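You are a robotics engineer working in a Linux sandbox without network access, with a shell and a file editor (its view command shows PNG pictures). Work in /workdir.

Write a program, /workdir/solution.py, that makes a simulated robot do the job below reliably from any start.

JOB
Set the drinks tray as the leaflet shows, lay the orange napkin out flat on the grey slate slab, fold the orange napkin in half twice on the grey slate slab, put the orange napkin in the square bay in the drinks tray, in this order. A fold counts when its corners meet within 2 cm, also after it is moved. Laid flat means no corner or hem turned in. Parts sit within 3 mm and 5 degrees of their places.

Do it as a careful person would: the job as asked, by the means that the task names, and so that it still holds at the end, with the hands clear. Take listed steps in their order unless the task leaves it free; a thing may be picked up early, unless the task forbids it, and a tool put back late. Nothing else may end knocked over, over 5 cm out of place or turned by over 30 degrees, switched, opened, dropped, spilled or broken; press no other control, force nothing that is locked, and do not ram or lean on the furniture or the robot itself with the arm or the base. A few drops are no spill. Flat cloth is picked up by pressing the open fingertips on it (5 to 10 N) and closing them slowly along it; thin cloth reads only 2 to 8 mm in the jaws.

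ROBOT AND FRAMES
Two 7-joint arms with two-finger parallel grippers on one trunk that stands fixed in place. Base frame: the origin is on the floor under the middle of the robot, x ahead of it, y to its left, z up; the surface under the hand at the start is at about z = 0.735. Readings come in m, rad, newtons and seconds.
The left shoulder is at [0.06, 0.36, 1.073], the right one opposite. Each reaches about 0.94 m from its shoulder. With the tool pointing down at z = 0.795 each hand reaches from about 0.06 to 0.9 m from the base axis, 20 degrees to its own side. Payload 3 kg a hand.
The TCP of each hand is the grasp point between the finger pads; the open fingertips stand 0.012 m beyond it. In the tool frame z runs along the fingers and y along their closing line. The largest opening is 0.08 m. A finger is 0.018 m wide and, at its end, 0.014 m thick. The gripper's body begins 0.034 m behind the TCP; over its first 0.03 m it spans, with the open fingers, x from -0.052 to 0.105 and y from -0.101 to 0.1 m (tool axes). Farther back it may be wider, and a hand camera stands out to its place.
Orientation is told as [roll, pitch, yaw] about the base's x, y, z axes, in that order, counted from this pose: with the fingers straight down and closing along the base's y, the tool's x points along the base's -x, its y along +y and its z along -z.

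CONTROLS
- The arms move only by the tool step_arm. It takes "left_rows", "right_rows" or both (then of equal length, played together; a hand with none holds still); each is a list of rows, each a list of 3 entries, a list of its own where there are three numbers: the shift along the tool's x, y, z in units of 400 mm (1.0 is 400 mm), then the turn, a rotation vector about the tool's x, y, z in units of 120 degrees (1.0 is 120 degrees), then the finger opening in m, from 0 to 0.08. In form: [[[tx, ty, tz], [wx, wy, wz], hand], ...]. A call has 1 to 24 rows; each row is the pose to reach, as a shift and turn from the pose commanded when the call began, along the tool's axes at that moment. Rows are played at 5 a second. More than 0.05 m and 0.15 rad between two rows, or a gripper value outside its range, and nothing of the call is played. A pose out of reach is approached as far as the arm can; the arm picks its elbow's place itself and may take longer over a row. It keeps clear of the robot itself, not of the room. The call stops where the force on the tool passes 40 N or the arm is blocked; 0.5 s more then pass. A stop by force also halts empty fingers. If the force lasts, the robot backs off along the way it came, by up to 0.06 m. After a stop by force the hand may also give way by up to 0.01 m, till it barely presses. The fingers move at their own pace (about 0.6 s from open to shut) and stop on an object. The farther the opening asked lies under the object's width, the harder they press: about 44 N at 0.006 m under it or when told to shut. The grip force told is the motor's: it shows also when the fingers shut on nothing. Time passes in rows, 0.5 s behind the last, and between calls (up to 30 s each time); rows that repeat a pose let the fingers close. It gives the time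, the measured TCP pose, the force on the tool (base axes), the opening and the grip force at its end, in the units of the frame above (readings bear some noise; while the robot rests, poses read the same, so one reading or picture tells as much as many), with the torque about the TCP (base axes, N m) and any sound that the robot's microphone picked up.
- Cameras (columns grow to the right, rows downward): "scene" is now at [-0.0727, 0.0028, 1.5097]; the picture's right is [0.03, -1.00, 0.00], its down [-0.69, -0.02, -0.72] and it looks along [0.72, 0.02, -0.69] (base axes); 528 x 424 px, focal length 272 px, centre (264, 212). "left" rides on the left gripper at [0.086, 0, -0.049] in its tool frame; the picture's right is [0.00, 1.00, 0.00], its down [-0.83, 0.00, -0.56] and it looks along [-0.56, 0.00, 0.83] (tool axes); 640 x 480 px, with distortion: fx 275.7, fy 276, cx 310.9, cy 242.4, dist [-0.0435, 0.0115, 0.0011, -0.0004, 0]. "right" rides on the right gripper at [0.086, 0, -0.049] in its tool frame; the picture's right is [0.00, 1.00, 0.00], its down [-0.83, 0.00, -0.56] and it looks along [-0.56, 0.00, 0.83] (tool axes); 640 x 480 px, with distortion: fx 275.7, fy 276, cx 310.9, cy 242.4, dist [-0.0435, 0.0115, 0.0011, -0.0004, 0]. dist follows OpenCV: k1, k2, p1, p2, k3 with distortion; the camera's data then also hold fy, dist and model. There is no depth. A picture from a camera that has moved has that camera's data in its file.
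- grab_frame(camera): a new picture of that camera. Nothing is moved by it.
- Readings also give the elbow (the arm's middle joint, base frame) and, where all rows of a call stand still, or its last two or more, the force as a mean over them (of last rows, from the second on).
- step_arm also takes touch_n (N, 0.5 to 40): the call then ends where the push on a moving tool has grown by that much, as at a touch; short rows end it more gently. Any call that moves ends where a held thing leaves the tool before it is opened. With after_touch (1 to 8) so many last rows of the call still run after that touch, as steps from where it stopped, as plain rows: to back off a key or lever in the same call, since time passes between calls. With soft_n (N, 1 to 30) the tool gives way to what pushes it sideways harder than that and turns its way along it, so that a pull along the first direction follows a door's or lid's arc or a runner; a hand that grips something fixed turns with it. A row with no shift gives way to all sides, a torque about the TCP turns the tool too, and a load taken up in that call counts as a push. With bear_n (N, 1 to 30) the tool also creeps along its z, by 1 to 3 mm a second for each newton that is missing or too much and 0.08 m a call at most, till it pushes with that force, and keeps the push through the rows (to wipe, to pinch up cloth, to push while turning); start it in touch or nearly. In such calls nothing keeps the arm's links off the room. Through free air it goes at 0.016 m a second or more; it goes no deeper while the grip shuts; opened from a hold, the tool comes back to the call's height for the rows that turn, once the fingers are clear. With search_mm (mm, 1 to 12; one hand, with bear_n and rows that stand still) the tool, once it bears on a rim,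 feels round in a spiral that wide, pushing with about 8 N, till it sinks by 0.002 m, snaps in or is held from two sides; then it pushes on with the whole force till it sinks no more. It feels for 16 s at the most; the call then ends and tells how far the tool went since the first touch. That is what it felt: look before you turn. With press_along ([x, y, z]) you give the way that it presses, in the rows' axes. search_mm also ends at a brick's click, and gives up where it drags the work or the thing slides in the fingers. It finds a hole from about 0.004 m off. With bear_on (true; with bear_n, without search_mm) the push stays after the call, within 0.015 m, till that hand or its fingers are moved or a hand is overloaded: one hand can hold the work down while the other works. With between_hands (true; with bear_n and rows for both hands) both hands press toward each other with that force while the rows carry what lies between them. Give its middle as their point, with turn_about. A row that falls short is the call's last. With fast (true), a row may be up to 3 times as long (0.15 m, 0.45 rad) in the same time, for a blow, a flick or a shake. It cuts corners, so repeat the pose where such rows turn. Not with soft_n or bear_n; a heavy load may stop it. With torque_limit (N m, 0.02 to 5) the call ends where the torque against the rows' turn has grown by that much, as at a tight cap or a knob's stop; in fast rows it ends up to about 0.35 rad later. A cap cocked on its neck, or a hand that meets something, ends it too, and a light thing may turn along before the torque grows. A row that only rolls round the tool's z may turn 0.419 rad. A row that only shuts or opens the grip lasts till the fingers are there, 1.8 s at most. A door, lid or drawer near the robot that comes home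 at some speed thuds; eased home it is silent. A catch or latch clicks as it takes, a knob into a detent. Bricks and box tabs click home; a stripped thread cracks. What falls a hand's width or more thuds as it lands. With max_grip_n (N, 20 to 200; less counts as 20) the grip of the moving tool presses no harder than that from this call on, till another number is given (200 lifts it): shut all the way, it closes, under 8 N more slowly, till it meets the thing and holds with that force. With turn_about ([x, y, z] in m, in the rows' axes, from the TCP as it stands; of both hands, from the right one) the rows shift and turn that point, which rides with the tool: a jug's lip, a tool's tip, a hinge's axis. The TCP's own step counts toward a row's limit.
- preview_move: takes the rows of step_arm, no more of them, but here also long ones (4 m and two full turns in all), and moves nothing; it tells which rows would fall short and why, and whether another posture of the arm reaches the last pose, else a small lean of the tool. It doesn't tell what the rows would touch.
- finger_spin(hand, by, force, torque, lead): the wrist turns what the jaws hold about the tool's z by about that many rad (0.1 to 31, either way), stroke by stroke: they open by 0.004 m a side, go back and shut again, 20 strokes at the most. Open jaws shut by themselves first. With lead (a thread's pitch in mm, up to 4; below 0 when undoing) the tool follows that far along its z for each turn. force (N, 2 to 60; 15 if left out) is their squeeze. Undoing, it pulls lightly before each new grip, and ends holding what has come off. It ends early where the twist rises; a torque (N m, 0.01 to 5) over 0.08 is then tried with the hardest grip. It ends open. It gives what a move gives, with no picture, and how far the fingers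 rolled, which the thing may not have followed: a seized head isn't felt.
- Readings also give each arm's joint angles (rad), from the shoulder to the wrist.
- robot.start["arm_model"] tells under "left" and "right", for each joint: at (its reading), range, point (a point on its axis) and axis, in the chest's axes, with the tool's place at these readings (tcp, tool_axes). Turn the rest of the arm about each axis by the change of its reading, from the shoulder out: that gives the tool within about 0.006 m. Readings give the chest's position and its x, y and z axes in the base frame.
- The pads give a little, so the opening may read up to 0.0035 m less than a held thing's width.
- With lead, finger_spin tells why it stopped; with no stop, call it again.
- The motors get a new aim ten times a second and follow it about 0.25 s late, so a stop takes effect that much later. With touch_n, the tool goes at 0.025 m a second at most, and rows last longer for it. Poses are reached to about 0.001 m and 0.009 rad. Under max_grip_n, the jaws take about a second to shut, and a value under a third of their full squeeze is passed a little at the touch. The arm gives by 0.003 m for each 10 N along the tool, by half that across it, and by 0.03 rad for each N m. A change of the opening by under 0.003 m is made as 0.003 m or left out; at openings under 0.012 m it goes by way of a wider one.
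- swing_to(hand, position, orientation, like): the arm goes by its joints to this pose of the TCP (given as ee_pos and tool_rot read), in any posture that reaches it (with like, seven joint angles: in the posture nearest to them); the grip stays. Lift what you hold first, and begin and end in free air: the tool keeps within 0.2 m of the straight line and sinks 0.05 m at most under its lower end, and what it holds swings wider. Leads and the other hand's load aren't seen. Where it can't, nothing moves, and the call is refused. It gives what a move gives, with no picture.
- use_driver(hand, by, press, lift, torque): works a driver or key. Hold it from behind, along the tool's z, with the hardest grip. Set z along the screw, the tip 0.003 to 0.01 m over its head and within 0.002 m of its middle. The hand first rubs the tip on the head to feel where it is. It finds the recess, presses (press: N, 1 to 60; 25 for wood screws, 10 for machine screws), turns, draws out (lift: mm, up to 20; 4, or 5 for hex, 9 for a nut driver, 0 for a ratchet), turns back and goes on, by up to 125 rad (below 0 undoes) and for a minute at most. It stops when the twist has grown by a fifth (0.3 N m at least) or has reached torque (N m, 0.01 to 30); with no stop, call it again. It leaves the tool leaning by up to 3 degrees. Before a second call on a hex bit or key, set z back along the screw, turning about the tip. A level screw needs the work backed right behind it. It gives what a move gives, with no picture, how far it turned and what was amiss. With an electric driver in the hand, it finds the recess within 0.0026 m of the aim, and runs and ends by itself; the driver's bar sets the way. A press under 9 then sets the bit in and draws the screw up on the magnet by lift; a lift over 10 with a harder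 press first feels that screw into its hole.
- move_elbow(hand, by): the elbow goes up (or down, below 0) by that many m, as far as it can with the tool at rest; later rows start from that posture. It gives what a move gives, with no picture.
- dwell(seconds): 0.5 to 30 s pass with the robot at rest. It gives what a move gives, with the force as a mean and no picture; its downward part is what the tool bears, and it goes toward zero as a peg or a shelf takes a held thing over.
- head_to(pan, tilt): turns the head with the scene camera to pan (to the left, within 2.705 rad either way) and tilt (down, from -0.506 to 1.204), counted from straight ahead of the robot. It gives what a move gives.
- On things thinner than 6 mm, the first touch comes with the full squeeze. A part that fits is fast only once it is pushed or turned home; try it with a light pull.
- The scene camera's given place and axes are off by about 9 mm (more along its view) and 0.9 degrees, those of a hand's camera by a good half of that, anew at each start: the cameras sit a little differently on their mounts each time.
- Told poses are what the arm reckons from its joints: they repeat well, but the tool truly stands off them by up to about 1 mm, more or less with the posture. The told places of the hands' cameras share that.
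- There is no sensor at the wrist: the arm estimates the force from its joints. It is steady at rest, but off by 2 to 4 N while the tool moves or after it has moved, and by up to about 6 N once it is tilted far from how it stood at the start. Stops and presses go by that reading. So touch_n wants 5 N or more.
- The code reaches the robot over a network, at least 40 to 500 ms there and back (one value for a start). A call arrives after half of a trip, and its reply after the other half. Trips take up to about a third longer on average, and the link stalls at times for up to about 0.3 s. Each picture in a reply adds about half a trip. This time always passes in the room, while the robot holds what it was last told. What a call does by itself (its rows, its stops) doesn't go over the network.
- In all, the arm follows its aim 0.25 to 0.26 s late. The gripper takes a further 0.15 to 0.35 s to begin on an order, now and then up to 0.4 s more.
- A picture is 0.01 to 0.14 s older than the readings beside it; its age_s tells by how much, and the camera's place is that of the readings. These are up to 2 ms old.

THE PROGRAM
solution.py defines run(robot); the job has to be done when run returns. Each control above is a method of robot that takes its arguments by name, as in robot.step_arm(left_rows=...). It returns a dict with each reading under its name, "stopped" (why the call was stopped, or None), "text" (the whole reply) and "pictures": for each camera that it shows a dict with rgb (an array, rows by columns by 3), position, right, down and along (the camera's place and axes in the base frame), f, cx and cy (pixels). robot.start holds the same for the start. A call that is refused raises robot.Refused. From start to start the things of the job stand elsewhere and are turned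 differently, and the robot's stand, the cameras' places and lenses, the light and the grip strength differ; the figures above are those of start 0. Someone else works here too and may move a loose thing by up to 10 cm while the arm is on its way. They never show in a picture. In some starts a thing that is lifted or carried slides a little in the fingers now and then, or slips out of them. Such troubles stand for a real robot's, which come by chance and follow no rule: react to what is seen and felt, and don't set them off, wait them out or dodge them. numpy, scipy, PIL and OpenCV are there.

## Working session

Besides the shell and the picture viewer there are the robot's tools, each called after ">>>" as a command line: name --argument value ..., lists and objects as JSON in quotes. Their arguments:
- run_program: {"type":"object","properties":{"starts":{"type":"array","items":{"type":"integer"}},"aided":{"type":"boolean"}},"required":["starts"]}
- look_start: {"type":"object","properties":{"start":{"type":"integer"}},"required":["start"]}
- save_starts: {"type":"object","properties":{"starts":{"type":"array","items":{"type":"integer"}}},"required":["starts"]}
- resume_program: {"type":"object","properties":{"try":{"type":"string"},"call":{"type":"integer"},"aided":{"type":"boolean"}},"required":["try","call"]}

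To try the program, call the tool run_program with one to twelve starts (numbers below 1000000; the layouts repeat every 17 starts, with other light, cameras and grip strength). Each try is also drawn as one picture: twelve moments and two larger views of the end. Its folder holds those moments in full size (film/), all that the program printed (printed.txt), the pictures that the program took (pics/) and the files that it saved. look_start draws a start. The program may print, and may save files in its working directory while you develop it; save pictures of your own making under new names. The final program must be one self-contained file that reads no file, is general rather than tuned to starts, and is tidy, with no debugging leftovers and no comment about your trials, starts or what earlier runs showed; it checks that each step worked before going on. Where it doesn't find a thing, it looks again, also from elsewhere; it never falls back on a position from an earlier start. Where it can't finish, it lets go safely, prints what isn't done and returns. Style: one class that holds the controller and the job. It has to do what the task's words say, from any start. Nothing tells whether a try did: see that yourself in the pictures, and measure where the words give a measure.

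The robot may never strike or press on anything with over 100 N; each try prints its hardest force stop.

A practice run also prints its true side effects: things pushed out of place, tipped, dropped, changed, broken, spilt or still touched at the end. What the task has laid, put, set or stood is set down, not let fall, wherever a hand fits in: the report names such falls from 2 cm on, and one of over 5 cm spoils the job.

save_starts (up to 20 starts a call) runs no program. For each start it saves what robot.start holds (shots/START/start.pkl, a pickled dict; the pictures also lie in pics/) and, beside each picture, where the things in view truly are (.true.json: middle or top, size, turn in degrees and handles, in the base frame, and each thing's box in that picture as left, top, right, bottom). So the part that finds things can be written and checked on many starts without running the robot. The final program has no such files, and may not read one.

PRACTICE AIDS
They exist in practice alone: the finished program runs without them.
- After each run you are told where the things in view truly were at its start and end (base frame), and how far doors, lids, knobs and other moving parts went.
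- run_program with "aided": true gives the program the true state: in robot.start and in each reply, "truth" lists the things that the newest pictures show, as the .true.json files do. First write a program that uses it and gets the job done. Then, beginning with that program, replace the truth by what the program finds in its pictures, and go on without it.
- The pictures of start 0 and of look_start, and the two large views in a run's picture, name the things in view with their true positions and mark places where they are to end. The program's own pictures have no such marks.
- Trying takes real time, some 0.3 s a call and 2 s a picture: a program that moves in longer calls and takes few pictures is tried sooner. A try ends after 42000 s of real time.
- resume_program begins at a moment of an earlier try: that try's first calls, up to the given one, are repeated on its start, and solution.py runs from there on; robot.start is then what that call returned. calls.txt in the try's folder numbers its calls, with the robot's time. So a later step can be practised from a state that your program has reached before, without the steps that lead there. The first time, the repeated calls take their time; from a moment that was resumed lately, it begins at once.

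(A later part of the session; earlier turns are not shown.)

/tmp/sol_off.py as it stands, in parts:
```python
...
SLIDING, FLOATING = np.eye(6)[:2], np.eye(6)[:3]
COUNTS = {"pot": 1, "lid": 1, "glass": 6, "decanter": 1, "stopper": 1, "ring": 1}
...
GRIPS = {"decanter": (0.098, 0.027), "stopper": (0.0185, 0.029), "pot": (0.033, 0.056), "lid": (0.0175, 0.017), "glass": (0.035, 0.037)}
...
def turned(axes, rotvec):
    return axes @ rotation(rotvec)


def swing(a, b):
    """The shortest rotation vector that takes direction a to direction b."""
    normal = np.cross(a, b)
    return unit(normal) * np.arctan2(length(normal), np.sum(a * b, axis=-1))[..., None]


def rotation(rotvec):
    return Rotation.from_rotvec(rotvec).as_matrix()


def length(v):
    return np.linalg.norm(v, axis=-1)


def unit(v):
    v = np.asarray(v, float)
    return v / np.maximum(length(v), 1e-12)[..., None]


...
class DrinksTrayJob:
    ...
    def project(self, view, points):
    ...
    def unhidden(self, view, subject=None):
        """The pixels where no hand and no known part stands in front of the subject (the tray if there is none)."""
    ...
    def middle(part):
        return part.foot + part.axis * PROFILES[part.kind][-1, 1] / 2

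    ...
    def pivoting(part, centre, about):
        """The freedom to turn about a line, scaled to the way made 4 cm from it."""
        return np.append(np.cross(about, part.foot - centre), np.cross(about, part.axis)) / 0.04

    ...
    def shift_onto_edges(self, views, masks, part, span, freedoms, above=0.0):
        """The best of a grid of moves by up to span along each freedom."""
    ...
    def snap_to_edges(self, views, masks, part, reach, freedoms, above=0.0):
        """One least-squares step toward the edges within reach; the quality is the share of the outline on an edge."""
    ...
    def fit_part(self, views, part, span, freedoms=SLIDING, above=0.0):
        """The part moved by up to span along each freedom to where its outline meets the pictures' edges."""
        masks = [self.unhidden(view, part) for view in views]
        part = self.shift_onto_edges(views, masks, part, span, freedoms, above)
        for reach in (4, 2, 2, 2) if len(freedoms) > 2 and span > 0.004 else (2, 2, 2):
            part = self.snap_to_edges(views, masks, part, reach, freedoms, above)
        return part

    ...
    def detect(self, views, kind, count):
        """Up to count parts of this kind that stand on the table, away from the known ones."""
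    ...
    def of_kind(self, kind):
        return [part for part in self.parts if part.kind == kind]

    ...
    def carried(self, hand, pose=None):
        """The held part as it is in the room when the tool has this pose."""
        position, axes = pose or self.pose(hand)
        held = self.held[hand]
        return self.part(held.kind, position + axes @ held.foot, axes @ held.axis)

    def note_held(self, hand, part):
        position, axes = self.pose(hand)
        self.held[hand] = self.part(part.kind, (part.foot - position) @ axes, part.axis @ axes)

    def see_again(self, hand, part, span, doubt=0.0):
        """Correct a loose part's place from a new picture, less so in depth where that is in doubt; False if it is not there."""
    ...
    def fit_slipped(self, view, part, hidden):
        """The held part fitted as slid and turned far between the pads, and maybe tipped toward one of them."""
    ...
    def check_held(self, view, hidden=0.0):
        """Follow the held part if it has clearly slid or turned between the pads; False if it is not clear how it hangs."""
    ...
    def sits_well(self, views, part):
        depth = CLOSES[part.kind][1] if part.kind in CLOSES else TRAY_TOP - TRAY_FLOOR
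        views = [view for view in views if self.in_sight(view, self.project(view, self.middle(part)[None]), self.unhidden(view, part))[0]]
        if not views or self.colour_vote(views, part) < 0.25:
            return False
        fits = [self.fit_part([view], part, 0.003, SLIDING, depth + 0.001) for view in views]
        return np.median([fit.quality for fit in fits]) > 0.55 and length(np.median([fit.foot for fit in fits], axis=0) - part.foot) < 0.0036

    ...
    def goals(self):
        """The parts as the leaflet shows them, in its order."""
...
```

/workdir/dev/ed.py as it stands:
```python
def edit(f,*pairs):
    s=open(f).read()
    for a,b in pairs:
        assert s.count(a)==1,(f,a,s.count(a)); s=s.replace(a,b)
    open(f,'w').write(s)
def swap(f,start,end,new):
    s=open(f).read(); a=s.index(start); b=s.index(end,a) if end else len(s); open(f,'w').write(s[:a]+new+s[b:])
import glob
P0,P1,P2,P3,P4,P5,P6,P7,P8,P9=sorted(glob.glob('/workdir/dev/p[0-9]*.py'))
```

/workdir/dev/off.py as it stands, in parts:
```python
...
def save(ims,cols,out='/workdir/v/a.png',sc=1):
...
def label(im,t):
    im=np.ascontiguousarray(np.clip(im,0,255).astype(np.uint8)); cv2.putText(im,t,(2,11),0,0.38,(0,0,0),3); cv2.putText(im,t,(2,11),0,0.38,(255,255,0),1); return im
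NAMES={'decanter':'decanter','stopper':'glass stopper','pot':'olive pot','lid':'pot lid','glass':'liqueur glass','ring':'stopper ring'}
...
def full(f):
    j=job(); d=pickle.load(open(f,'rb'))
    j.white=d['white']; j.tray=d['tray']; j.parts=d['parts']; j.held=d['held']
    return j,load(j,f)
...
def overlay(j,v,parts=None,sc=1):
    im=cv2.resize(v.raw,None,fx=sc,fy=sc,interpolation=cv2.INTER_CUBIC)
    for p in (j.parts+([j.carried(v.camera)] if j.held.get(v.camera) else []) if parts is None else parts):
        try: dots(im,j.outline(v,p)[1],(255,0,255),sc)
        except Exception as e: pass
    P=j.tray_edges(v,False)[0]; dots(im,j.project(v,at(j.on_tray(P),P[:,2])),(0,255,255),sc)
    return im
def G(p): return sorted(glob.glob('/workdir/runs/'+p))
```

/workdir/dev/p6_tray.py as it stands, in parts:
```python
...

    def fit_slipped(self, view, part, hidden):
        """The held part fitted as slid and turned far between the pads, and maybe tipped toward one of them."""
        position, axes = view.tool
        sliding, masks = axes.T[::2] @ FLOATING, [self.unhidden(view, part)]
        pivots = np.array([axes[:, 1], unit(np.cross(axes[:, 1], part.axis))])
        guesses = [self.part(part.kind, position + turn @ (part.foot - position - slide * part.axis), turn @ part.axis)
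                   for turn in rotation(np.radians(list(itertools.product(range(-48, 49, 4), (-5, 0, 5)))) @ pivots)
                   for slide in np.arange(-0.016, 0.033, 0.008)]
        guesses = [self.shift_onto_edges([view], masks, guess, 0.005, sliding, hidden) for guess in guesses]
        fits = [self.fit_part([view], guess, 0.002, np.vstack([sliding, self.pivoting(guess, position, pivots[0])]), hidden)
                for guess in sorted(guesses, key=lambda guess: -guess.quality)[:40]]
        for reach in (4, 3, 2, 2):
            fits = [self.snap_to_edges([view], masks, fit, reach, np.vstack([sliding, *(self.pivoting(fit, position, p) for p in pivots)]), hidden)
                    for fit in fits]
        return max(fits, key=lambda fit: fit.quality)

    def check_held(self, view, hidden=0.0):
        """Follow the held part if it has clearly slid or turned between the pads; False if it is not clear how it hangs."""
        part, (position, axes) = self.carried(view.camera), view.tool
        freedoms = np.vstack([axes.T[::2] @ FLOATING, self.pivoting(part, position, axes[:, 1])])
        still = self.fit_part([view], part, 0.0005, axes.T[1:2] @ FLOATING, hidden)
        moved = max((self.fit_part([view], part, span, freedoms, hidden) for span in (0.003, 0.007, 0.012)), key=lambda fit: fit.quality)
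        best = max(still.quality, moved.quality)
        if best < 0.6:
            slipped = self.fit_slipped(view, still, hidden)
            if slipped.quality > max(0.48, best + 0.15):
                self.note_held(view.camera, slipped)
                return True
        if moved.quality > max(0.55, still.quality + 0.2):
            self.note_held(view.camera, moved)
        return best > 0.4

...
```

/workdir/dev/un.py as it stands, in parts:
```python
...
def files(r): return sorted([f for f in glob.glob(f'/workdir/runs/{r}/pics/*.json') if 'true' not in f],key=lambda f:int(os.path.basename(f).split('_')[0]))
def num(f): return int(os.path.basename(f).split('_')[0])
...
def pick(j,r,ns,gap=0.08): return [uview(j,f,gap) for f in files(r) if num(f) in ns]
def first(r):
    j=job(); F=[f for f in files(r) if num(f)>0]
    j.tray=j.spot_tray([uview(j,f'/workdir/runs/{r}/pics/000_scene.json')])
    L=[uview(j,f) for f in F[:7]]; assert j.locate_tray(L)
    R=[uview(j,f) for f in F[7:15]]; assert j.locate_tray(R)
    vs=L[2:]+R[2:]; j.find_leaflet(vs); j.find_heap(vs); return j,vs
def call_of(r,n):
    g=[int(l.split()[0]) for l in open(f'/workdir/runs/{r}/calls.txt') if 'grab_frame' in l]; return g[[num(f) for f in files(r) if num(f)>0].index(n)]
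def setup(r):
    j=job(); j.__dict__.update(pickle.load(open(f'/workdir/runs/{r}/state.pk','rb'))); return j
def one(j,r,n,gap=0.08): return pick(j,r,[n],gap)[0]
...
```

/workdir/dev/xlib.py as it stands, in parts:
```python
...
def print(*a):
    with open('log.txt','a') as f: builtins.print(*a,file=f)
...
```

```bash
cd /workdir; python3 - <<'EOF'
exec(open('/workdir/dev/un.py').read())
ims=[]
for r in ('063_start205','063_start211','063_start202'):
    F=files(r); k=[i for i,f in enumerate(F) if 'right' in f and 'left' in F[i-1] and num(f)==num(F[i-1])+1][-1]
    for f,b in ((F[k-1],np.s_[100:460,170:500]),(F[k],np.s_[100:460,120:450]),(F[k+1],np.s_[0:240,130:350])):
        ims.append(label(cv2.resize(np.array(Image.open(f[:-5]+'.png').convert('RGB'))[b],(440,480),interpolation=cv2.INTER_CUBIC),r[-3:]+os.path.basename(f)[:-5]))
save(ims[:6],3)
EOF
c=$(python3 - <<'EOF'
exec(open('/workdir/dev/un.py').read())
print(call_of('063_start205',484),call_of('063_start205',503),call_of('063_start205',520))
EOF
); echo $c; set -- $c; sed -n "$1,$3p" runs/063_start205/calls.txt | tr '\n' ';'; sed -n 260,440p dev/p8_cloth.py
```

```text
433 451 467
433 959.6 s grab_frame;434 963.3 s swing_to;435 965.6 s swing_to;436 967.6 s step_arm;437 971.1 s swing_to;438 973.3 s swing_to;439 975.3 s step_arm;440 976.6 s step_arm;441 981.0 s step_arm;442 986.0 s step_arm;443 986.8 s step_arm;444 988.2 s step_arm;445 991.8 s step_arm;446 996.4 s step_arm;447 998.3 s step_arm;448 999.3 s step_arm;449 1000.6 s step_arm;450 1006.0 s step_arm;451 1006.1 s grab_frame;452 1006.3 s grab_frame;453 1010.4 s step_arm;454 1012.9 s step_arm;455 1016.1 s step_arm;456 1021.5 s step_arm;457 1023.5 s step_arm;458 1029.0 s swing_to;459 1034.0 s step_arm;460 1039.0 s swing_to;461 1045.0 s step_arm;462 1048.8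 s step_arm;463 1053.8 s step_arm;464 1059.2 s step_arm;465 1060.0 s step_arm;466 1065.0 s step_arm;467 1065.0 s grab_frame;        axes = attitude(ABREAST["left"], 0.39)
        self.travel("left", at(self.stage + (-0.07, 0.12), TABLE + 0.3) - axes @ EYE, axes, 0.08)
        return self.see_napkin(self.look("left"))

    def first_grip(self, napkin, choice, top_only, folded):
        """Spot, axes and opening for picking the napkin up; a narrow pinch takes only the top layer."""
        inset, opening = (0.024, 0.032) if top_only or folded else (0.017, 0.044)
        grips = self.hem_grips(napkin, inset)[:5] or [(napkin.centre, self.footing("left", napkin.centre, YAWS[::6]))]
        if folded:
            side = unit(napkin.sides[1])
            spot = napkin.points[2] - 0.06 * side + (inset + 0.004) * across(side)
            grips = [(spot, self.footing("left", spot, self.either_way("left", spot, bearing(side))))]
        return *grips[choice % len(grips)], opening

    def take_next_corner(self):
        """Lay the napkin down aslant and take the corner that trails with the left hand; tells whether that is next to the right hand's."""
        place, yaws = self.right_place(), {"left": self.yaw_of("left"), "right": ABREAST["right"]}
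        span = self.hang(place + (-0.07, 0.04), 1.0, 0.34, yaws)
        slant = min(np.clip(np.arccos(min(NAPKIN / (span + 0.035), 1.0)), 0.4, 0.75) + 0.2,
                    np.arcsin(min((self.slab[1, 1] - 0.065 - place[1]) / span, 1.0)))
        self.lay({"left": (place + span * heading(slant), 0.03, yaws["left"]), "right": (place, 0.035, yaws["right"])},
                 heading(slant + 0.15 - np.pi / 2), 0.19, 0.06)
        corner = self.outermost(self.leave_to_right_hand(), lambda points: points @ heading(slant + 1.75) - (length(points - place) < 0.14))
        apart = place - corner.point
        if length(apart) < 0.175:
            self.release(["right"])
            self.make_room_for("left")
        else:
            self.carry({"right": [(corner.point + max(length(apart), 0.2) * unit(apart), 0.03, bearing(-apart))]})
        self.pinch_corner("left", corner.point, corner.ways[1], 0.05)
        return 0.175 <= length(apart) < 0.31

    def open_out(self, spot, axes, opening):
        """Pick the napkin up here, and go from corner to corner till two neighbouring ones are in the hands."""
        self.hover("left", spot, axes, opening)
        self.pinch("left", spot, axes)
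        for _ in range(4):
            if "right" not in self.pinching:
                tip = self.trail()
                self.pinch_corner("right", tip.point, tip.ways[0])
            if self.take_next_corner():
                return
        raise Mishap("no two neighbouring corners of the napkin came to light")

    def take_near_corners(self, napkin):
        along = unit(napkin.sides[NEAR])
        self.hover("left", napkin.points[3] - 0.1 * along, attitude(ABREAST["left"]), height=0.16)
        self.pinch_corner("right", napkin.points[0], across(along))
        self.pinch_corner("left", napkin.points[3], across(along), 0.04)

    def lay_out(self):
        """Hang the napkin from two corners and lay it down, if it hangs open with those over the table's edge, where they uncurl."""
        self.creased_hem = NEAR
        span = self.hang(self.stage - (0.06, 0.117), np.pi / 2, NAPKIN - 0.022, ABREAST)
        hangs_open = any(self.hanging_share() > 0.56 for _ in range(4))
        shoulder = self.shoulder["right"]
        middle = self.stage[1] - 0.025 * ramp(self.stage[1] - shoulder[1], 0.7, 0.745)
        lanes = {hand: middle + SIDE[hand] * span / 2 for hand in HANDS}
        far = shoulder[0] + np.sqrt(0.925 ** 2 - (lanes["right"] - shoulder[1]) ** 2)
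        near, height, drop = (np.clip(far - 0.3, self.edge - 0.055, self.edge - 0.045), 0.012, 0.255) if hangs_open else (self.edge + 0.06, 0.035, 0.21)
        self.lay({hand: (np.array([near, lanes[hand]]), height, ABREAST[hand]) for hand in HANDS}, HEMS[NEAR], drop, min(far - near - drop, 0.1))
        napkin = self.leave_to_right_hand()
        self.make_room_for("right")
        if hangs_open and (not napkin or napkin.share < 0.42):
            self.carry({"right": [((near, lanes["right"]), 0.38, ABREAST["right"])]})
            raise Mishap("too little of the napkin lies on the table to let go of it")
        if hangs_open and napkin.share < 0.62:
            inward = 0.02 + 0.08 * ramp(napkin.share, 0.62, 0.52)
            self.carry({"right": [((near + ahead, lanes["right"]), 0.035, ABREAST["right"]) for ahead in (0.0, inward)]}, 0.01)
        self.release(["right"])

    def draw_hem(self, napkin, k, goal):
        """Slide the napkin by one hem till that lies square with its middle at the goal."""
        side = unit(napkin.sides[k])
        starts = np.linspace(napkin.points[k] + napkin.sides[k] / 2 + 0.035 * across(side), napkin.centre, 8)
        start = max(starts, key=lambda point: min(0.012, *(self.depth_in(napkin, point + off * side) for off in (-0.04, 0.04))))
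        turn = np.clip(wrap(bearing(across(HEMS[k])) - bearing(side)), -0.5, 0.5)
        self.drag(start, goal - 0.035 * HEMS[k] + start - starts[0], bearing(across(side)), turn)

    def stroke(self, hand, spot, way, stops, opening):
        """Pass the fingertips over the cloth through stops of (distance from the spot along this way, height), if there is room."""
        axes = self.footing(hand, spot + stops[-1][0] * way, self.either_way(hand, spot, bearing(way)), opening)
        if axes is None:
            return False
        lowest = self.ground(spot) + np.abs(axes[2, [2, 0]]) @ FINGER[0][:2]
        path = np.array([at(spot + ahead * way, lowest + up) for ahead, up in stops])
        if self.clearance(hand, path, np.tile(axes, (len(path), 1, 1)), opening, self.obstacles()).min() < 0.004:
            return False
        self.make_room_for(hand)
        self.hover(hand, path[0], axes, opening, path[0, 2] - TABLE + 0.03)
        self.through(hand, [(position, axes) for position in path], step=0.008)
        return True

    def wipe_corner(self, hand, corner, outward, layers):
        """Stroke outwards over a corner, along a hem where room is short, and press it flat."""
        stops = np.array([(-0.06, 0.016), (-0.05, 0.005), (0.01, 0.004), *[(0.019, 0.001)] * 5, (0.025, 0.04)]) + (0.0, LAYER * (layers - 1))
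        for turn, inset in ((0.0, 0.03), (0.45, 0.027), (-0.45, 0.027), (0.8, 0.025), (-0.8, 0.025), (0.0, 0.045)):
            if self.stroke(hand, corner - inset * heading(outward), heading(outward + turn), stops, 0.004):
                return

    def wipe_corners(self, napkin):
        """Wipe the corners that do not show whole."""
        frame = cv2.boxPoints(cv2.minAreaRect(napkin.outline.astype(np.float32))).astype(float)
        for point in napkin.points[~napkin.whole]:
            corner = frame[length(frame - point).argmin()]
            self.wipe_corner("left", corner, bearing(corner - frame.mean(axis=0)), 1)

    def turn_over_edge(self, napkin, quarters):
        """Turn the open napkin and slide it out over the table's edge, which opens tucked corners as it is drawn back."""
        askew = bearing(napkin.sides[0] - napkin.sides[2])
        self.drag(napkin.points.mean(axis=0), np.array([self.edge + 0.075, self.stage[1] + 0.01]), askew, quarters * np.pi / 2 - askew, 0.08)
        self.creased_hem = (self.creased_hem + quarters) % 4

    def lies_flat(self, napkin):
        """Whether the napkin shows its full size on the slab; the far end of the creased hem may keep a dent."""
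        on_slab = np.all((napkin.points > self.slab[0]) & (napkin.points < self.slab[1]))
        whole = np.delete(napkin.whole, 1) if self.creased_hem == RIGHT else napkin.whole
        shortfall = NAPKIN - length(napkin.sides).min() + 0.008 * np.sum(~whole)
        return on_slab and napkin.share > 0.985 and shortfall < 0.012

    def spread_napkin(self, folded):
        """Open the napkin, lay it down and draw it smooth, as often as it takes to see it lie flat.

        The hem by which it was held stays creased and would droop over the table's edge, so that is turned to the right.
        """
        limits = self.lanes - 0.005
        goals = (self.stage[0] - 0.015, np.clip(self.folding_lane(NAPKIN), *(limits + (NAPKIN / 2, -NAPKIN / 2)))) + NAPKIN / 2 * HEMS
        drawn = wiped = combed = smoothed = rotated = laid = opened = failed = girth = 0
        self.creased_hem = NEAR
        while self.state["time_s"] < PATIENCE:
            try:
                napkin = self.find_napkin()
                flat = self.lies_flat(napkin) and (wiped or napkin.whole.all())
                rotated = rotated or self.creased_hem == RIGHT
                if flat and rotated and self.creased_hem in (RIGHT, NEAR):
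                    return napkin
                sides = length(napkin.sides)
                near_hem = napkin.whole[[0, 3]].all() and abs(sides[NEAR] - NAPKIN + 0.005) < 0.02
                # A side that drawing does not lengthen ends in a hem that is curled up.
                if smoothed > 1 and combed < 2 and sides.sum() < girth + 0.004 and napkin.whole.all():
                    napkin.whole[[sides.argmin(), sides.argmin() - 3]] = False
                girth = sides.sum()
                if flat:
                    drawn = wiped = smoothed = 0
                    self.turn_over_edge(napkin, -1 if self.creased_hem == FAR else 1)
                elif napkin.outline[:, 0].min() < self.edge + (0.035 if napkin.share > 0.85 else 0.008) and napkin.share > 0.35 and not drawn:
                    drawn += 1
                    self.draw_hem(napkin, FAR, goals[FAR])
                elif not napkin.whole.all() and napkin.share > 0.88 and not wiped:
                    wiped += 1
                    self.wipe_corners(napkin)
                elif not napkin.whole.all() and napkin.share > 0.9 and combed < 2:
                    drawn, wiped, smoothed, combed = 0, 0, 0, combed + 1
                    self.turn_over_edge(napkin, (0, -1, 1, 0)[napkin.whole.argmin()])
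                elif napkin.whole.all() and napkin.share > 0.7 + 0.07 * smoothed and smoothed < 4:
                    smoothed += 1
                    k = np.sum((goals - napkin.points - napkin.sides / 2) * HEMS, axis=1).argmax()
                    x, y = goals[k] + 0.008 * HEMS[k]
                    self.draw_hem(napkin, k, np.array([x, np.clip(y, *limits)]))
                elif (near_hem and (opened or not folded) or napkin.share > 0.92) and laid < 2:
                    laid += 1
                    if self.corner_grip("right", napkin.points[0] + (0.01, 0), across(unit(napkin.sides[NEAR])))[1] is None:
                        self.draw_hem(napkin, NEAR, goals[NEAR] + 0.02 * HEMS[NEAR])
                        continue
                    drawn = wiped = combed = smoothed = rotated = 0
                    self.take_near_corners(napkin)
                    self.lay_out()
                else:
                    drawn = wiped = combed = smoothed = rotated = laid = 0
                    grip = self.first_grip(napkin, opened * (napkin.share > 0.7) + failed // 2, failed % 2, folded and not opened)
                    opened += 1
                    self.open_out(*grip)
                    self.lay_out()
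                failed = 0
            except Mishap as mishap:
                self.note(mishap)
                failed += 1
                self.put_down()
        raise Unfinished("the napkin does not lie flat")
```

View /workdir/v/a.png

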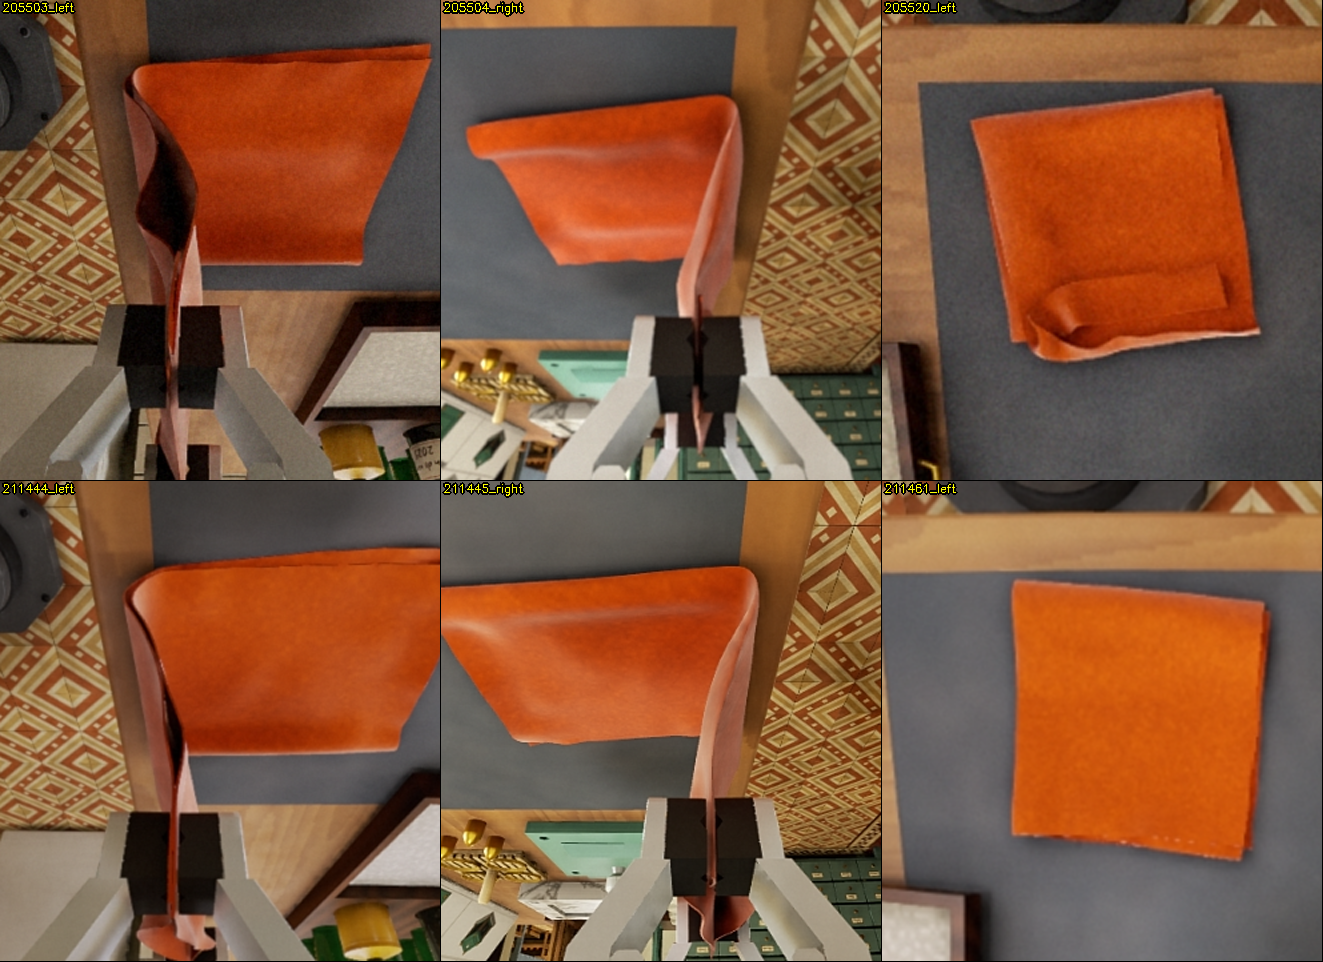

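```bash
cd /workdir; python3 - <<'EOF'
exec(open('/workdir/dev/un.py').read())
F=files('063_start208'); print(len(F)); print(' '.join(f"{num(f)}{f[:-5].split('_')[-1][0]}" for f in F[:150]))
ims=[label(cv2.resize(np.array(Image.open(f[:-5]+'.png').convert('RGB')),(320,240),interpolation=cv2.INTER_AREA),os.path.basename(f)[:-5]) for f in F[23:47]]
save(ims,6)
EOF
```

```text
152
0l 0s 0r 6l 8l 11l 13l 16l 18l 21l 28r 30r 33r 35r 38r 40r 43r 45r 48r 51r 55r 59r 66r 69r 72r 76r 80r 82r 89r 91r 97r 100r 106r 108r 111r 114r 117r 121r 127r 130r 133r 136r 140r 146r 149r 152r 155r 158r 165r 168r 171r 174r 177r 184r 186r 190r 193r 196r 203r 205r 209r 212r 215r 222r 224r 227r 230r 234r 240r 243r 246r 249r 252r 258r 262l 264l 266l 268l 270l 276r 278r 280r 282r 285r 287r 292l 294l 308r 318r 320r 332l 335l 342s 343s 344s 345s 350l 357l 370r 372r 384l 389l 401r 411r 420r 430r 436l 444l 456r 459r 470l 478l 489r 491r 503l 506l 513s 519l 525l 532l 538l 545l 552l 560l 568l 575l 581l 588l 595l 603l 611l 618l 649l 656l 664l 672l 679l 702l 703r 721l 730l 737l 744l 763l 764r 779l 781l 790l 798l 816l
```

View /workdir/v/a.png

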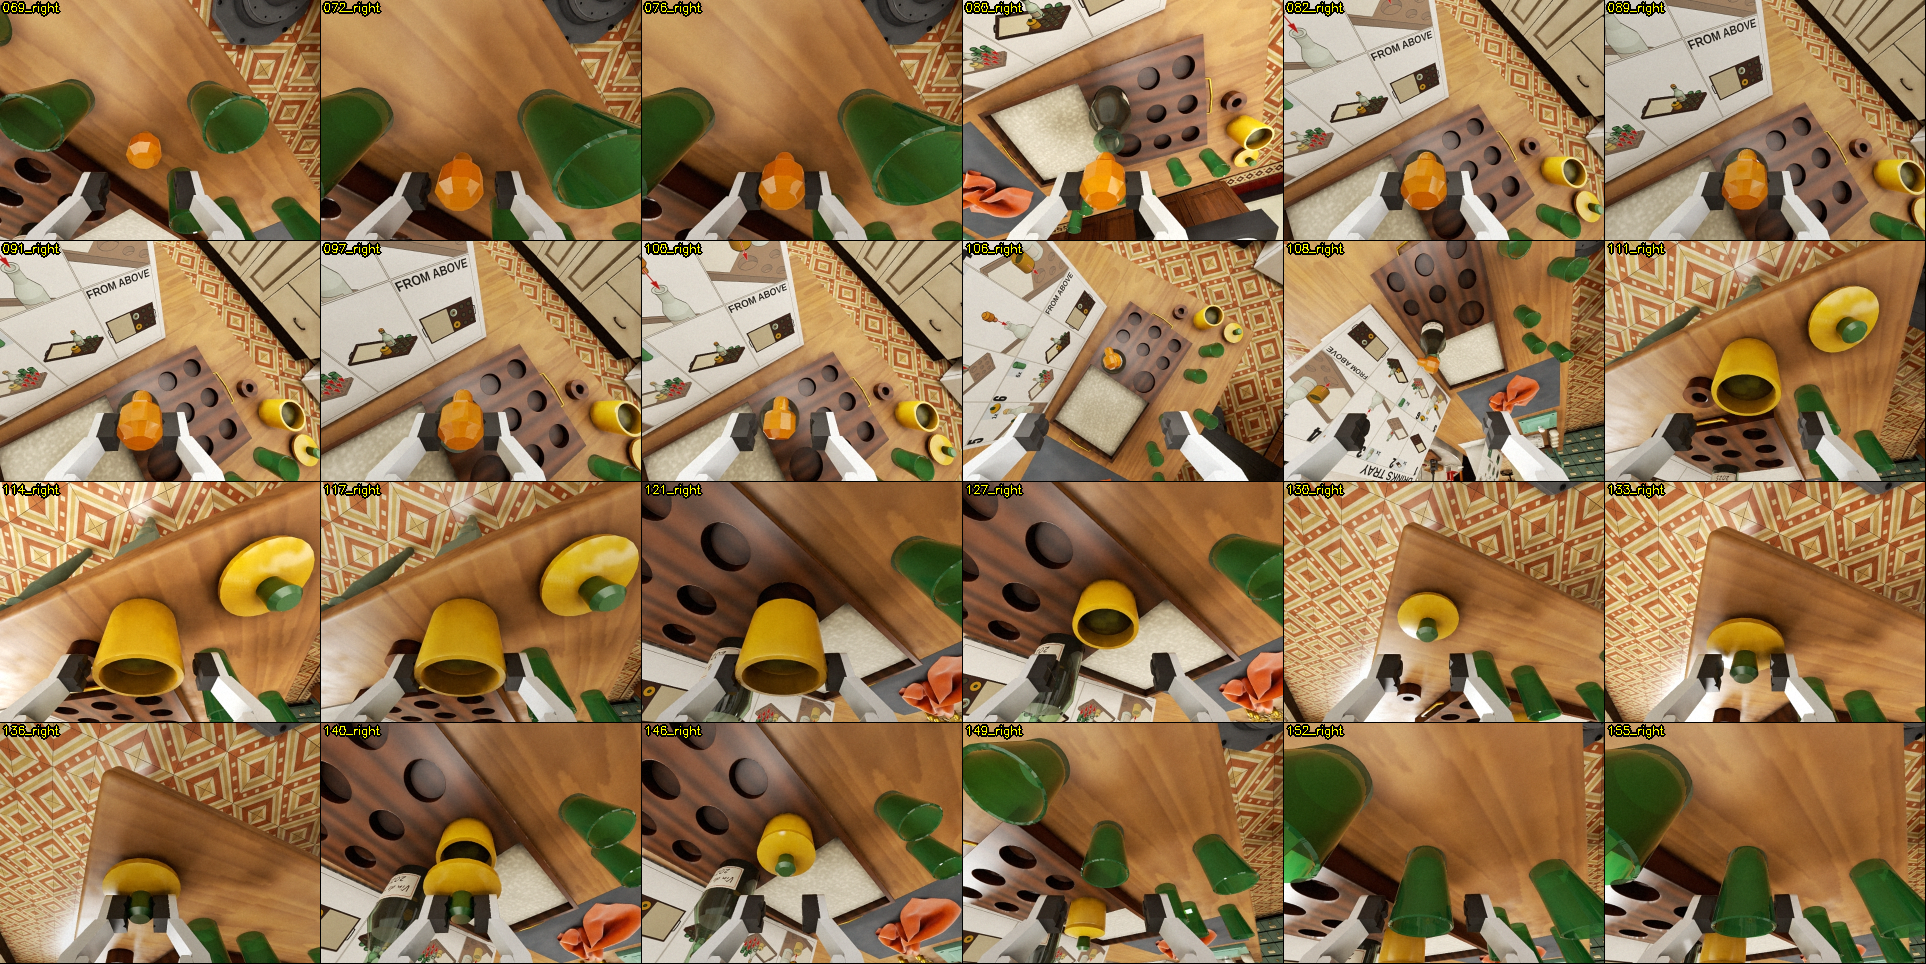

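```bash
cd /workdir; cat > dev/t_208.py <<'EOF'
exec(open('/workdir/dev/un.py').read())
r='063_start208'
if not os.path.exists(f'/workdir/runs/{r}/state.pk'):
    j,vs=first(r)
    for kind in COUNTS: j.parts+=j.detect(vs,kind,COUNTS[kind])
    pickle.dump({k:getattr(j,k) for k in ('mount','white','tray','parts','leaflet','heap')},open(f'/workdir/runs/{r}/state.pk','wb'))
j=setup(r); print([(p.kind,p.foot) for p in j.parts if p.kind=='stopper'])
part=j.of_kind('stopper')[0]; j.parts=[p for p in j.parts if p.kind not in('stopper','decanter')]+j.goals()[:1]
for n,span,doubt in [(69,.007,0),(72,.004,.6),(76,.003,.8)]:
    v=one(j,r,n,.029+(0.016 if doubt<0.7 else 0)); j.look=lambda h:v; print(n,j.see_again('right',part,span,doubt),part.foot,part.axis)
j.note_held('right',part); h0=j.held['right']; ims=[label(overlay(j,v,[part],2)[500:920,440:820],'76')]
def d(p,v):
    P,A=v.tool; f=(p.foot-P)@A; a=p.axis@A; return f'{p.quality:.2f}:({1e3*(f[0]-h0.foot[0]):.1f},{1e3*(f[1]-h0.foot[1]):.1f},{1e3*(f[2]-h0.foot[2]):.1f},{np.degrees(swing(h0.axis,a)[1]):.0f},{np.degrees(np.arcsin(a[1])):.0f})'
for n,hid in [(80,0),(82,0),(89,.015),(91,0),(97,.015)]:
    v=one(j,r,n,.029); c=j.carried('right'); P,axes=v.tool
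    fr=np.vstack([axes.T[::2]@FLOATING,j.pivoting(c,P,axes[:,1])])
    still=j.fit_part([v],c,.0005,axes.T[1:2]@FLOATING,hid); moved=max((j.fit_part([v],c,s,fr,hid) for s in (.003,.007,.012)),key=lambda f:f.quality)
    print(n,P,np.degrees(j.state['right_tool_rot']).round(),d(still,v),d(moved,v),d(j.fit_slipped(v,still,hid),v)); j.check_held(v,hid)
    ims.append(label(overlay(j,v,[j.carried('right')],2)[500:920,440:820],str(n)))
j.held['right']=None; g=j.goals()[1]; j.parts.append(g)
for ns in ([100],[106,108],[262,264,266,268,270,276,278,280,282,285,287]):
    vs=pick(j,r,ns,.037 if ns==[100] else .08)
    print(ns,j.sits_well(vs,g),[(round(float(f.quality),2),(1e3*(f.foot-g.foot)[:2]).round(1).tolist()) for f in [j.fit_part([v],g,.003,SLIDING,.016) for v in vs]])
    for v in vs[:5]:
        c=np.round(j.project(v,j.middle(g)[None])[0]*4).astype(int); w=200 if ns==[100] else 100
        ims.append(label(cv2.resize(cv2.copyMakeBorder(overlay(j,v,[g],4),w,w,w,w,0)[c[1]:c[1]+2*w,c[0]:c[0]+2*w],(380,420)),str(v.n)))
save(ims[:12],6,sc=0.85)
EOF
python3 dev/t_208.py
```

```text
[('stopper', array([ 0.6135, -0.1292,  0.735 ]))]
69 True [ 0.614  -0.1283  0.735 ] [0. 0. 1.]
72 True [ 0.614  -0.1283  0.735 ] [0. 0. 1.]
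76 True [ 0.6136 -0.1278  0.735 ] [0. 0. 1.]
80 [ 0.8295 -0.1278  0.9246] [  1.   7. 158.] 0.79:(0.0,-0.0,-0.0,0,0) 0.89:(0.7,0.0,-0.7,-0,0) 0.88:(0.6,-0.0,-0.6,-0,0)
82 [ 0.8246 -0.1266  0.9206] [ 10.  49. 155.] 0.83:(-0.0,0.0,-0.0,0,0) 0.93:(1.0,0.0,-0.8,0,0) 0.90:(0.9,-0.1,-0.6,0,1)
89 [ 0.8246 -0.1252  0.8949] [ 11.  51. 156.] 0.79:(-0.0,-0.2,0.0,0,0) 0.93:(3.4,0.0,-0.5,5,0) 0.93:(4.2,1.0,-0.6,6,-2)
91 [ 0.8246 -0.1266  0.9148] [ 11.  49. 156.] 0.70:(-0.0,-0.3,0.0,0,0) 0.94:(4.6,-0.0,-0.7,7,0) 0.89:(-14.1,2.2,-9.0,-43,-4)
97 [ 0.829  -0.1307  0.8892] [ 11.  50. 155.] 0.88:(4.6,0.1,-0.7,7,0) 0.91:(5.3,-0.0,-0.6,8,0) 0.93:(5.9,0.4,-0.8,9,-0)
[100] True [(0.58, [1.2, -1.2])]
[106, 108] True [(0.87, [0.8, -0.5]), (0.74, [3.2, -0.1])]
[262, 264, 266, 268, 270, 276, 278, 280, 282, 285, 287] True [(0.35, [1.0, -0.9]), (0.7, [3.6, -2.5]), (0.66, [2.2, -5.5]), (0.7, [1.7, -3.1]), (0.0, [0.0, 0.0]), (0.68, [4.1, -1.6]), (0.55, [3.8, 1.9]), (0.7, [3.1, 1.4]), (0.63, [1.4, -0.9]), (0.0, [0.0, 0.0]), (0.0, [0.0, 0.0])]
```

View /workdir/v/a.png

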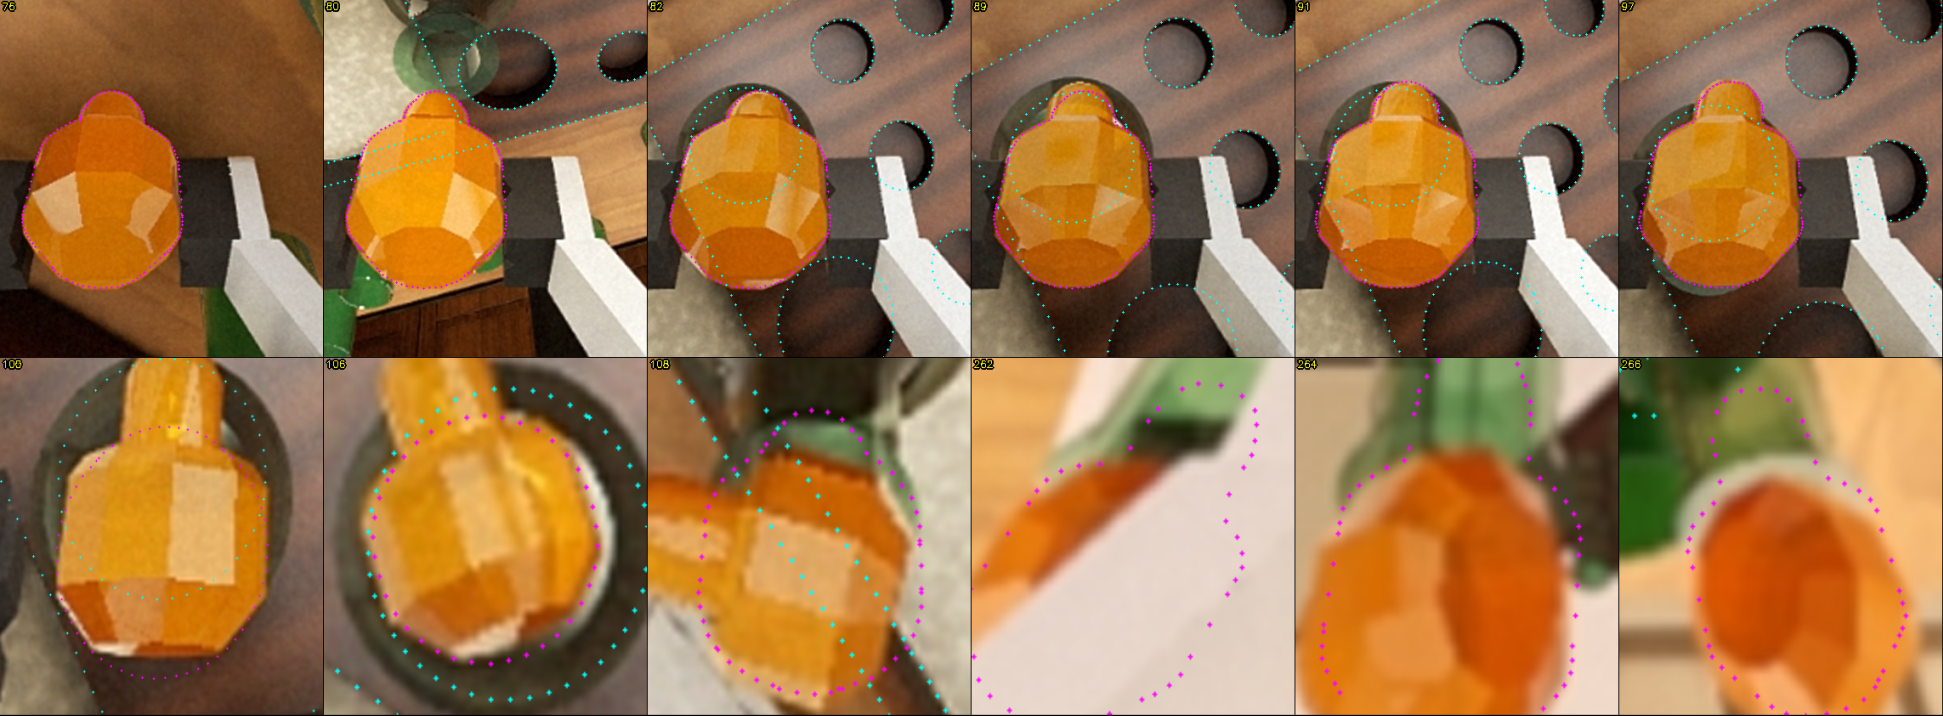

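```bash
cd /workdir; cat > /tmp/e1.py <<'EOF'
exec(open('/workdir/dev/ed.py').read())
swap(P6,'    def fit_slipped(self','    def check_held(','''    def fit_slipped(self, view, part, hidden):
        """The held part fitted as slid and turned far between the pads; of poses that look alike, the least turned."""
        position, axes = view.tool
        sliding, masks = axes.T[::2] @ FLOATING, [self.unhidden(view, part)]
        pivots = np.array([axes[:, 1], unit(np.cross(axes[:, 1], part.axis))])
        guesses = [self.part(part.kind, position + turn @ (part.foot - position - slide * part.axis), turn @ part.axis)
                   for turn in rotation(np.radians(list(itertools.product(range(-48, 49, 4), (-5, 0, 5)))) @ pivots)
                   for slide in np.arange(-0.016, 0.033, 0.008)]
        guesses = [self.shift_onto_edges([view], masks, guess, 0.005, sliding, hidden) for guess in guesses]
        fits = [self.fit_part([view], guess, 0.002, np.vstack([sliding, self.pivoting(guess, position, pivots[0])]), hidden)
                for guess in sorted(guesses, key=lambda guess: -guess.quality)[:40]]
        fits.append(self.fit_part([view], part, 0.003, FLOATING, hidden))
        for reach in (4, 3, 2, 2):
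            fits = [self.snap_to_edges([view], masks, fit, reach, np.vstack([FLOATING, *(self.pivoting(fit, position, p) for p in pivots)]), hidden)
                    for fit in fits]
        return max(fits, key=lambda fit: fit.quality - 0.5 * length(fit.axis - part.axis))

''')
EOF
cp dev/p6_tray.py /tmp/p6_old.py; cat > dev/t_held3.py <<'EOF'
exec(open('/workdir/dev/off.py').read())
from multiprocessing import Pool
import re
cv2.setNumThreads(1)
def f(a):
    k,fn=a
    j,v=full(fn); h=j.held.get(v.camera)
    if not h: return None
    c=j.carried(v.camera)
    if c.foot[2]<dict(decanter=.76,stopper=.87,pot=.76,lid=.8,glass=.76)[h.kind]: return None
    T=[t for t in v.truth or [] if t['name'].endswith(NAMES[h.kind])]
    if not T: return None
    T=min(T,key=lambda t:length(j.middle(c)-t['centre']))
    c.foot=c.foot+np.random.default_rng(k).normal(0,0.0008,3)
    s=j.fit_slipped(v,c,0.0)
    return fn[14:],h.kind,s.quality,np.degrees(np.arccos(s.axis[2])),T['tilt'],1e3*length(j.middle(s)-T['centre'])
fs=[x for x in G('050_*/*p[a-z]*.pkl') if re.search(r'\dp(decanter|stopper|pot|lid)',x)]+[x for x in G('050_*/*pglass.pkl')][::3]
with Pool(2) as p: R=[r for r in p.map(f,list(enumerate(fs))) if r]
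for k in GRIPS: print(k,' '.join(f'{r[2]:.2f}/{r[3]:.0f}/{r[4]}/{r[5]:.0f}' for r in R if r[1]==k))
EOF
echo old; OMP_NUM_THREADS=1 python3 dev/t_held3.py; python3 /tmp/e1.py; echo new; OMP_NUM_THREADS=1 python3 dev/t_held3.py
```

```text
old
decanter 0.73/1/0/3 0.53/2/0/7 0.76/1/0/1 0.59/1/0/12 0.64/2/0/3 0.72/0/0/1 0.66/5/0/2 0.79/0/0/1 0.79/1/0/2 0.67/4/0/11 0.68/0/0/1 0.62/0/0/24
stopper 0.88/1/0/2 0.91/0/0/1 0.82/12/0/2 0.90/43/1/3 0.93/22/0/3 0.82/17/0/2 0.89/9/0/2 0.95/2/0/1 0.91/2/0/2 0.86/1/0/1 0.70/8/0/7 0.89/35/0/2
pot 0.91/1/0/1 0.93/0/0/1 0.91/0/0/1 0.94/0/0/1 0.78/3/0/1 0.86/1/0/1 0.86/1/0/0 0.69/5/0/2 0.91/0/0/1 0.90/0/0/1 0.91/1/0/1 0.90/52/0/26 0.83/3/0/1 0.92/0/0/1 0.82/3/0/2
lid 0.92/1/0/2 0.80/3/0/1 0.92/2/0/1 0.90/1/0/2 0.88/6/0/2 0.85/3/0/2 0.97/2/1/1 0.83/4/0/2 0.90/2/0/4 0.80/4/0/2 0.89/2/0/1 0.95/1/1/1
glass 0.60/5/2/3 0.69/3/1/1 0.73/5/1/5 0.66/1/0/2 0.76/2/1/1 0.67/4/0/0 0.61/2/1/2 0.60/7/1/3 0.69/3/1/3 0.69/1/1/0 0.72/7/0/8 0.70/4/0/2 0.71/5/1/2 0.62/7/0/3 0.67/7/1/7 0.69/3/0/2 0.88/1/1/3 0.65/1/1/3 0.79/7/1/5 0.63/0/0/2 0.54/5/0/3 0.62/5/1/2 0.62/9/0/3 0.63/9/1/2 0.66/4/0/1
new
decanter 0.73/1/0/3 0.54/1/0/2 0.80/1/0/1 0.67/0/0/1 0.76/1/0/1 0.74/0/0/1 0.68/0/0/1 0.80/0/0/1 0.80/1/0/2 0.69/0/0/1 0.71/0/0/2 0.79/0/0/1
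stopper 0.92/0/0/2 0.90/0/0/2 0.93/1/0/1 0.97/1/1/1 0.92/2/0/1 0.92/1/0/1 0.92/0/0/1 0.92/0/0/1 0.90/2/0/2 0.93/1/0/1 0.93/1/0/1 0.90/1/0/1
pot 0.96/0/0/1 0.95/0/0/1 0.90/0/0/1 0.94/0/0/1 0.90/0/0/1 0.93/0/0/1 0.90/0/0/1 0.92/0/0/2 0.90/0/0/1 0.90/0/0/1 0.91/0/0/1 0.90/0/0/2 0.94/0/0/1 0.92/0/0/1 0.93/0/0/1
lid 0.93/1/0/2 0.90/1/0/0 0.93/1/0/1 0.96/1/0/1 0.88/0/0/1 0.85/1/0/2 0.91/1/1/1 0.91/1/0/2 0.92/1/0/4 0.95/1/0/2 0.91/1/0/1 0.95/0/1/1
glass 0.61/3/2/2 0.72/2/1/1 0.79/4/1/4 0.64/0/0/2 0.75/2/1/1 0.67/4/0/0 0.64/1/1/1 0.66/0/1/1 0.83/2/1/2 0.69/1/1/0 0.73/0/0/2 0.73/3/0/2 0.71/3/1/2 0.71/3/0/1 0.82/1/1/2 0.67/1/0/2 0.87/1/1/3 0.71/1/1/2 0.83/4/1/3 0.62/0/0/2 0.71/1/0/2 0.64/2/1/2 0.71/2/0/1 0.63/3/1/2 0.68/2/0/1
```

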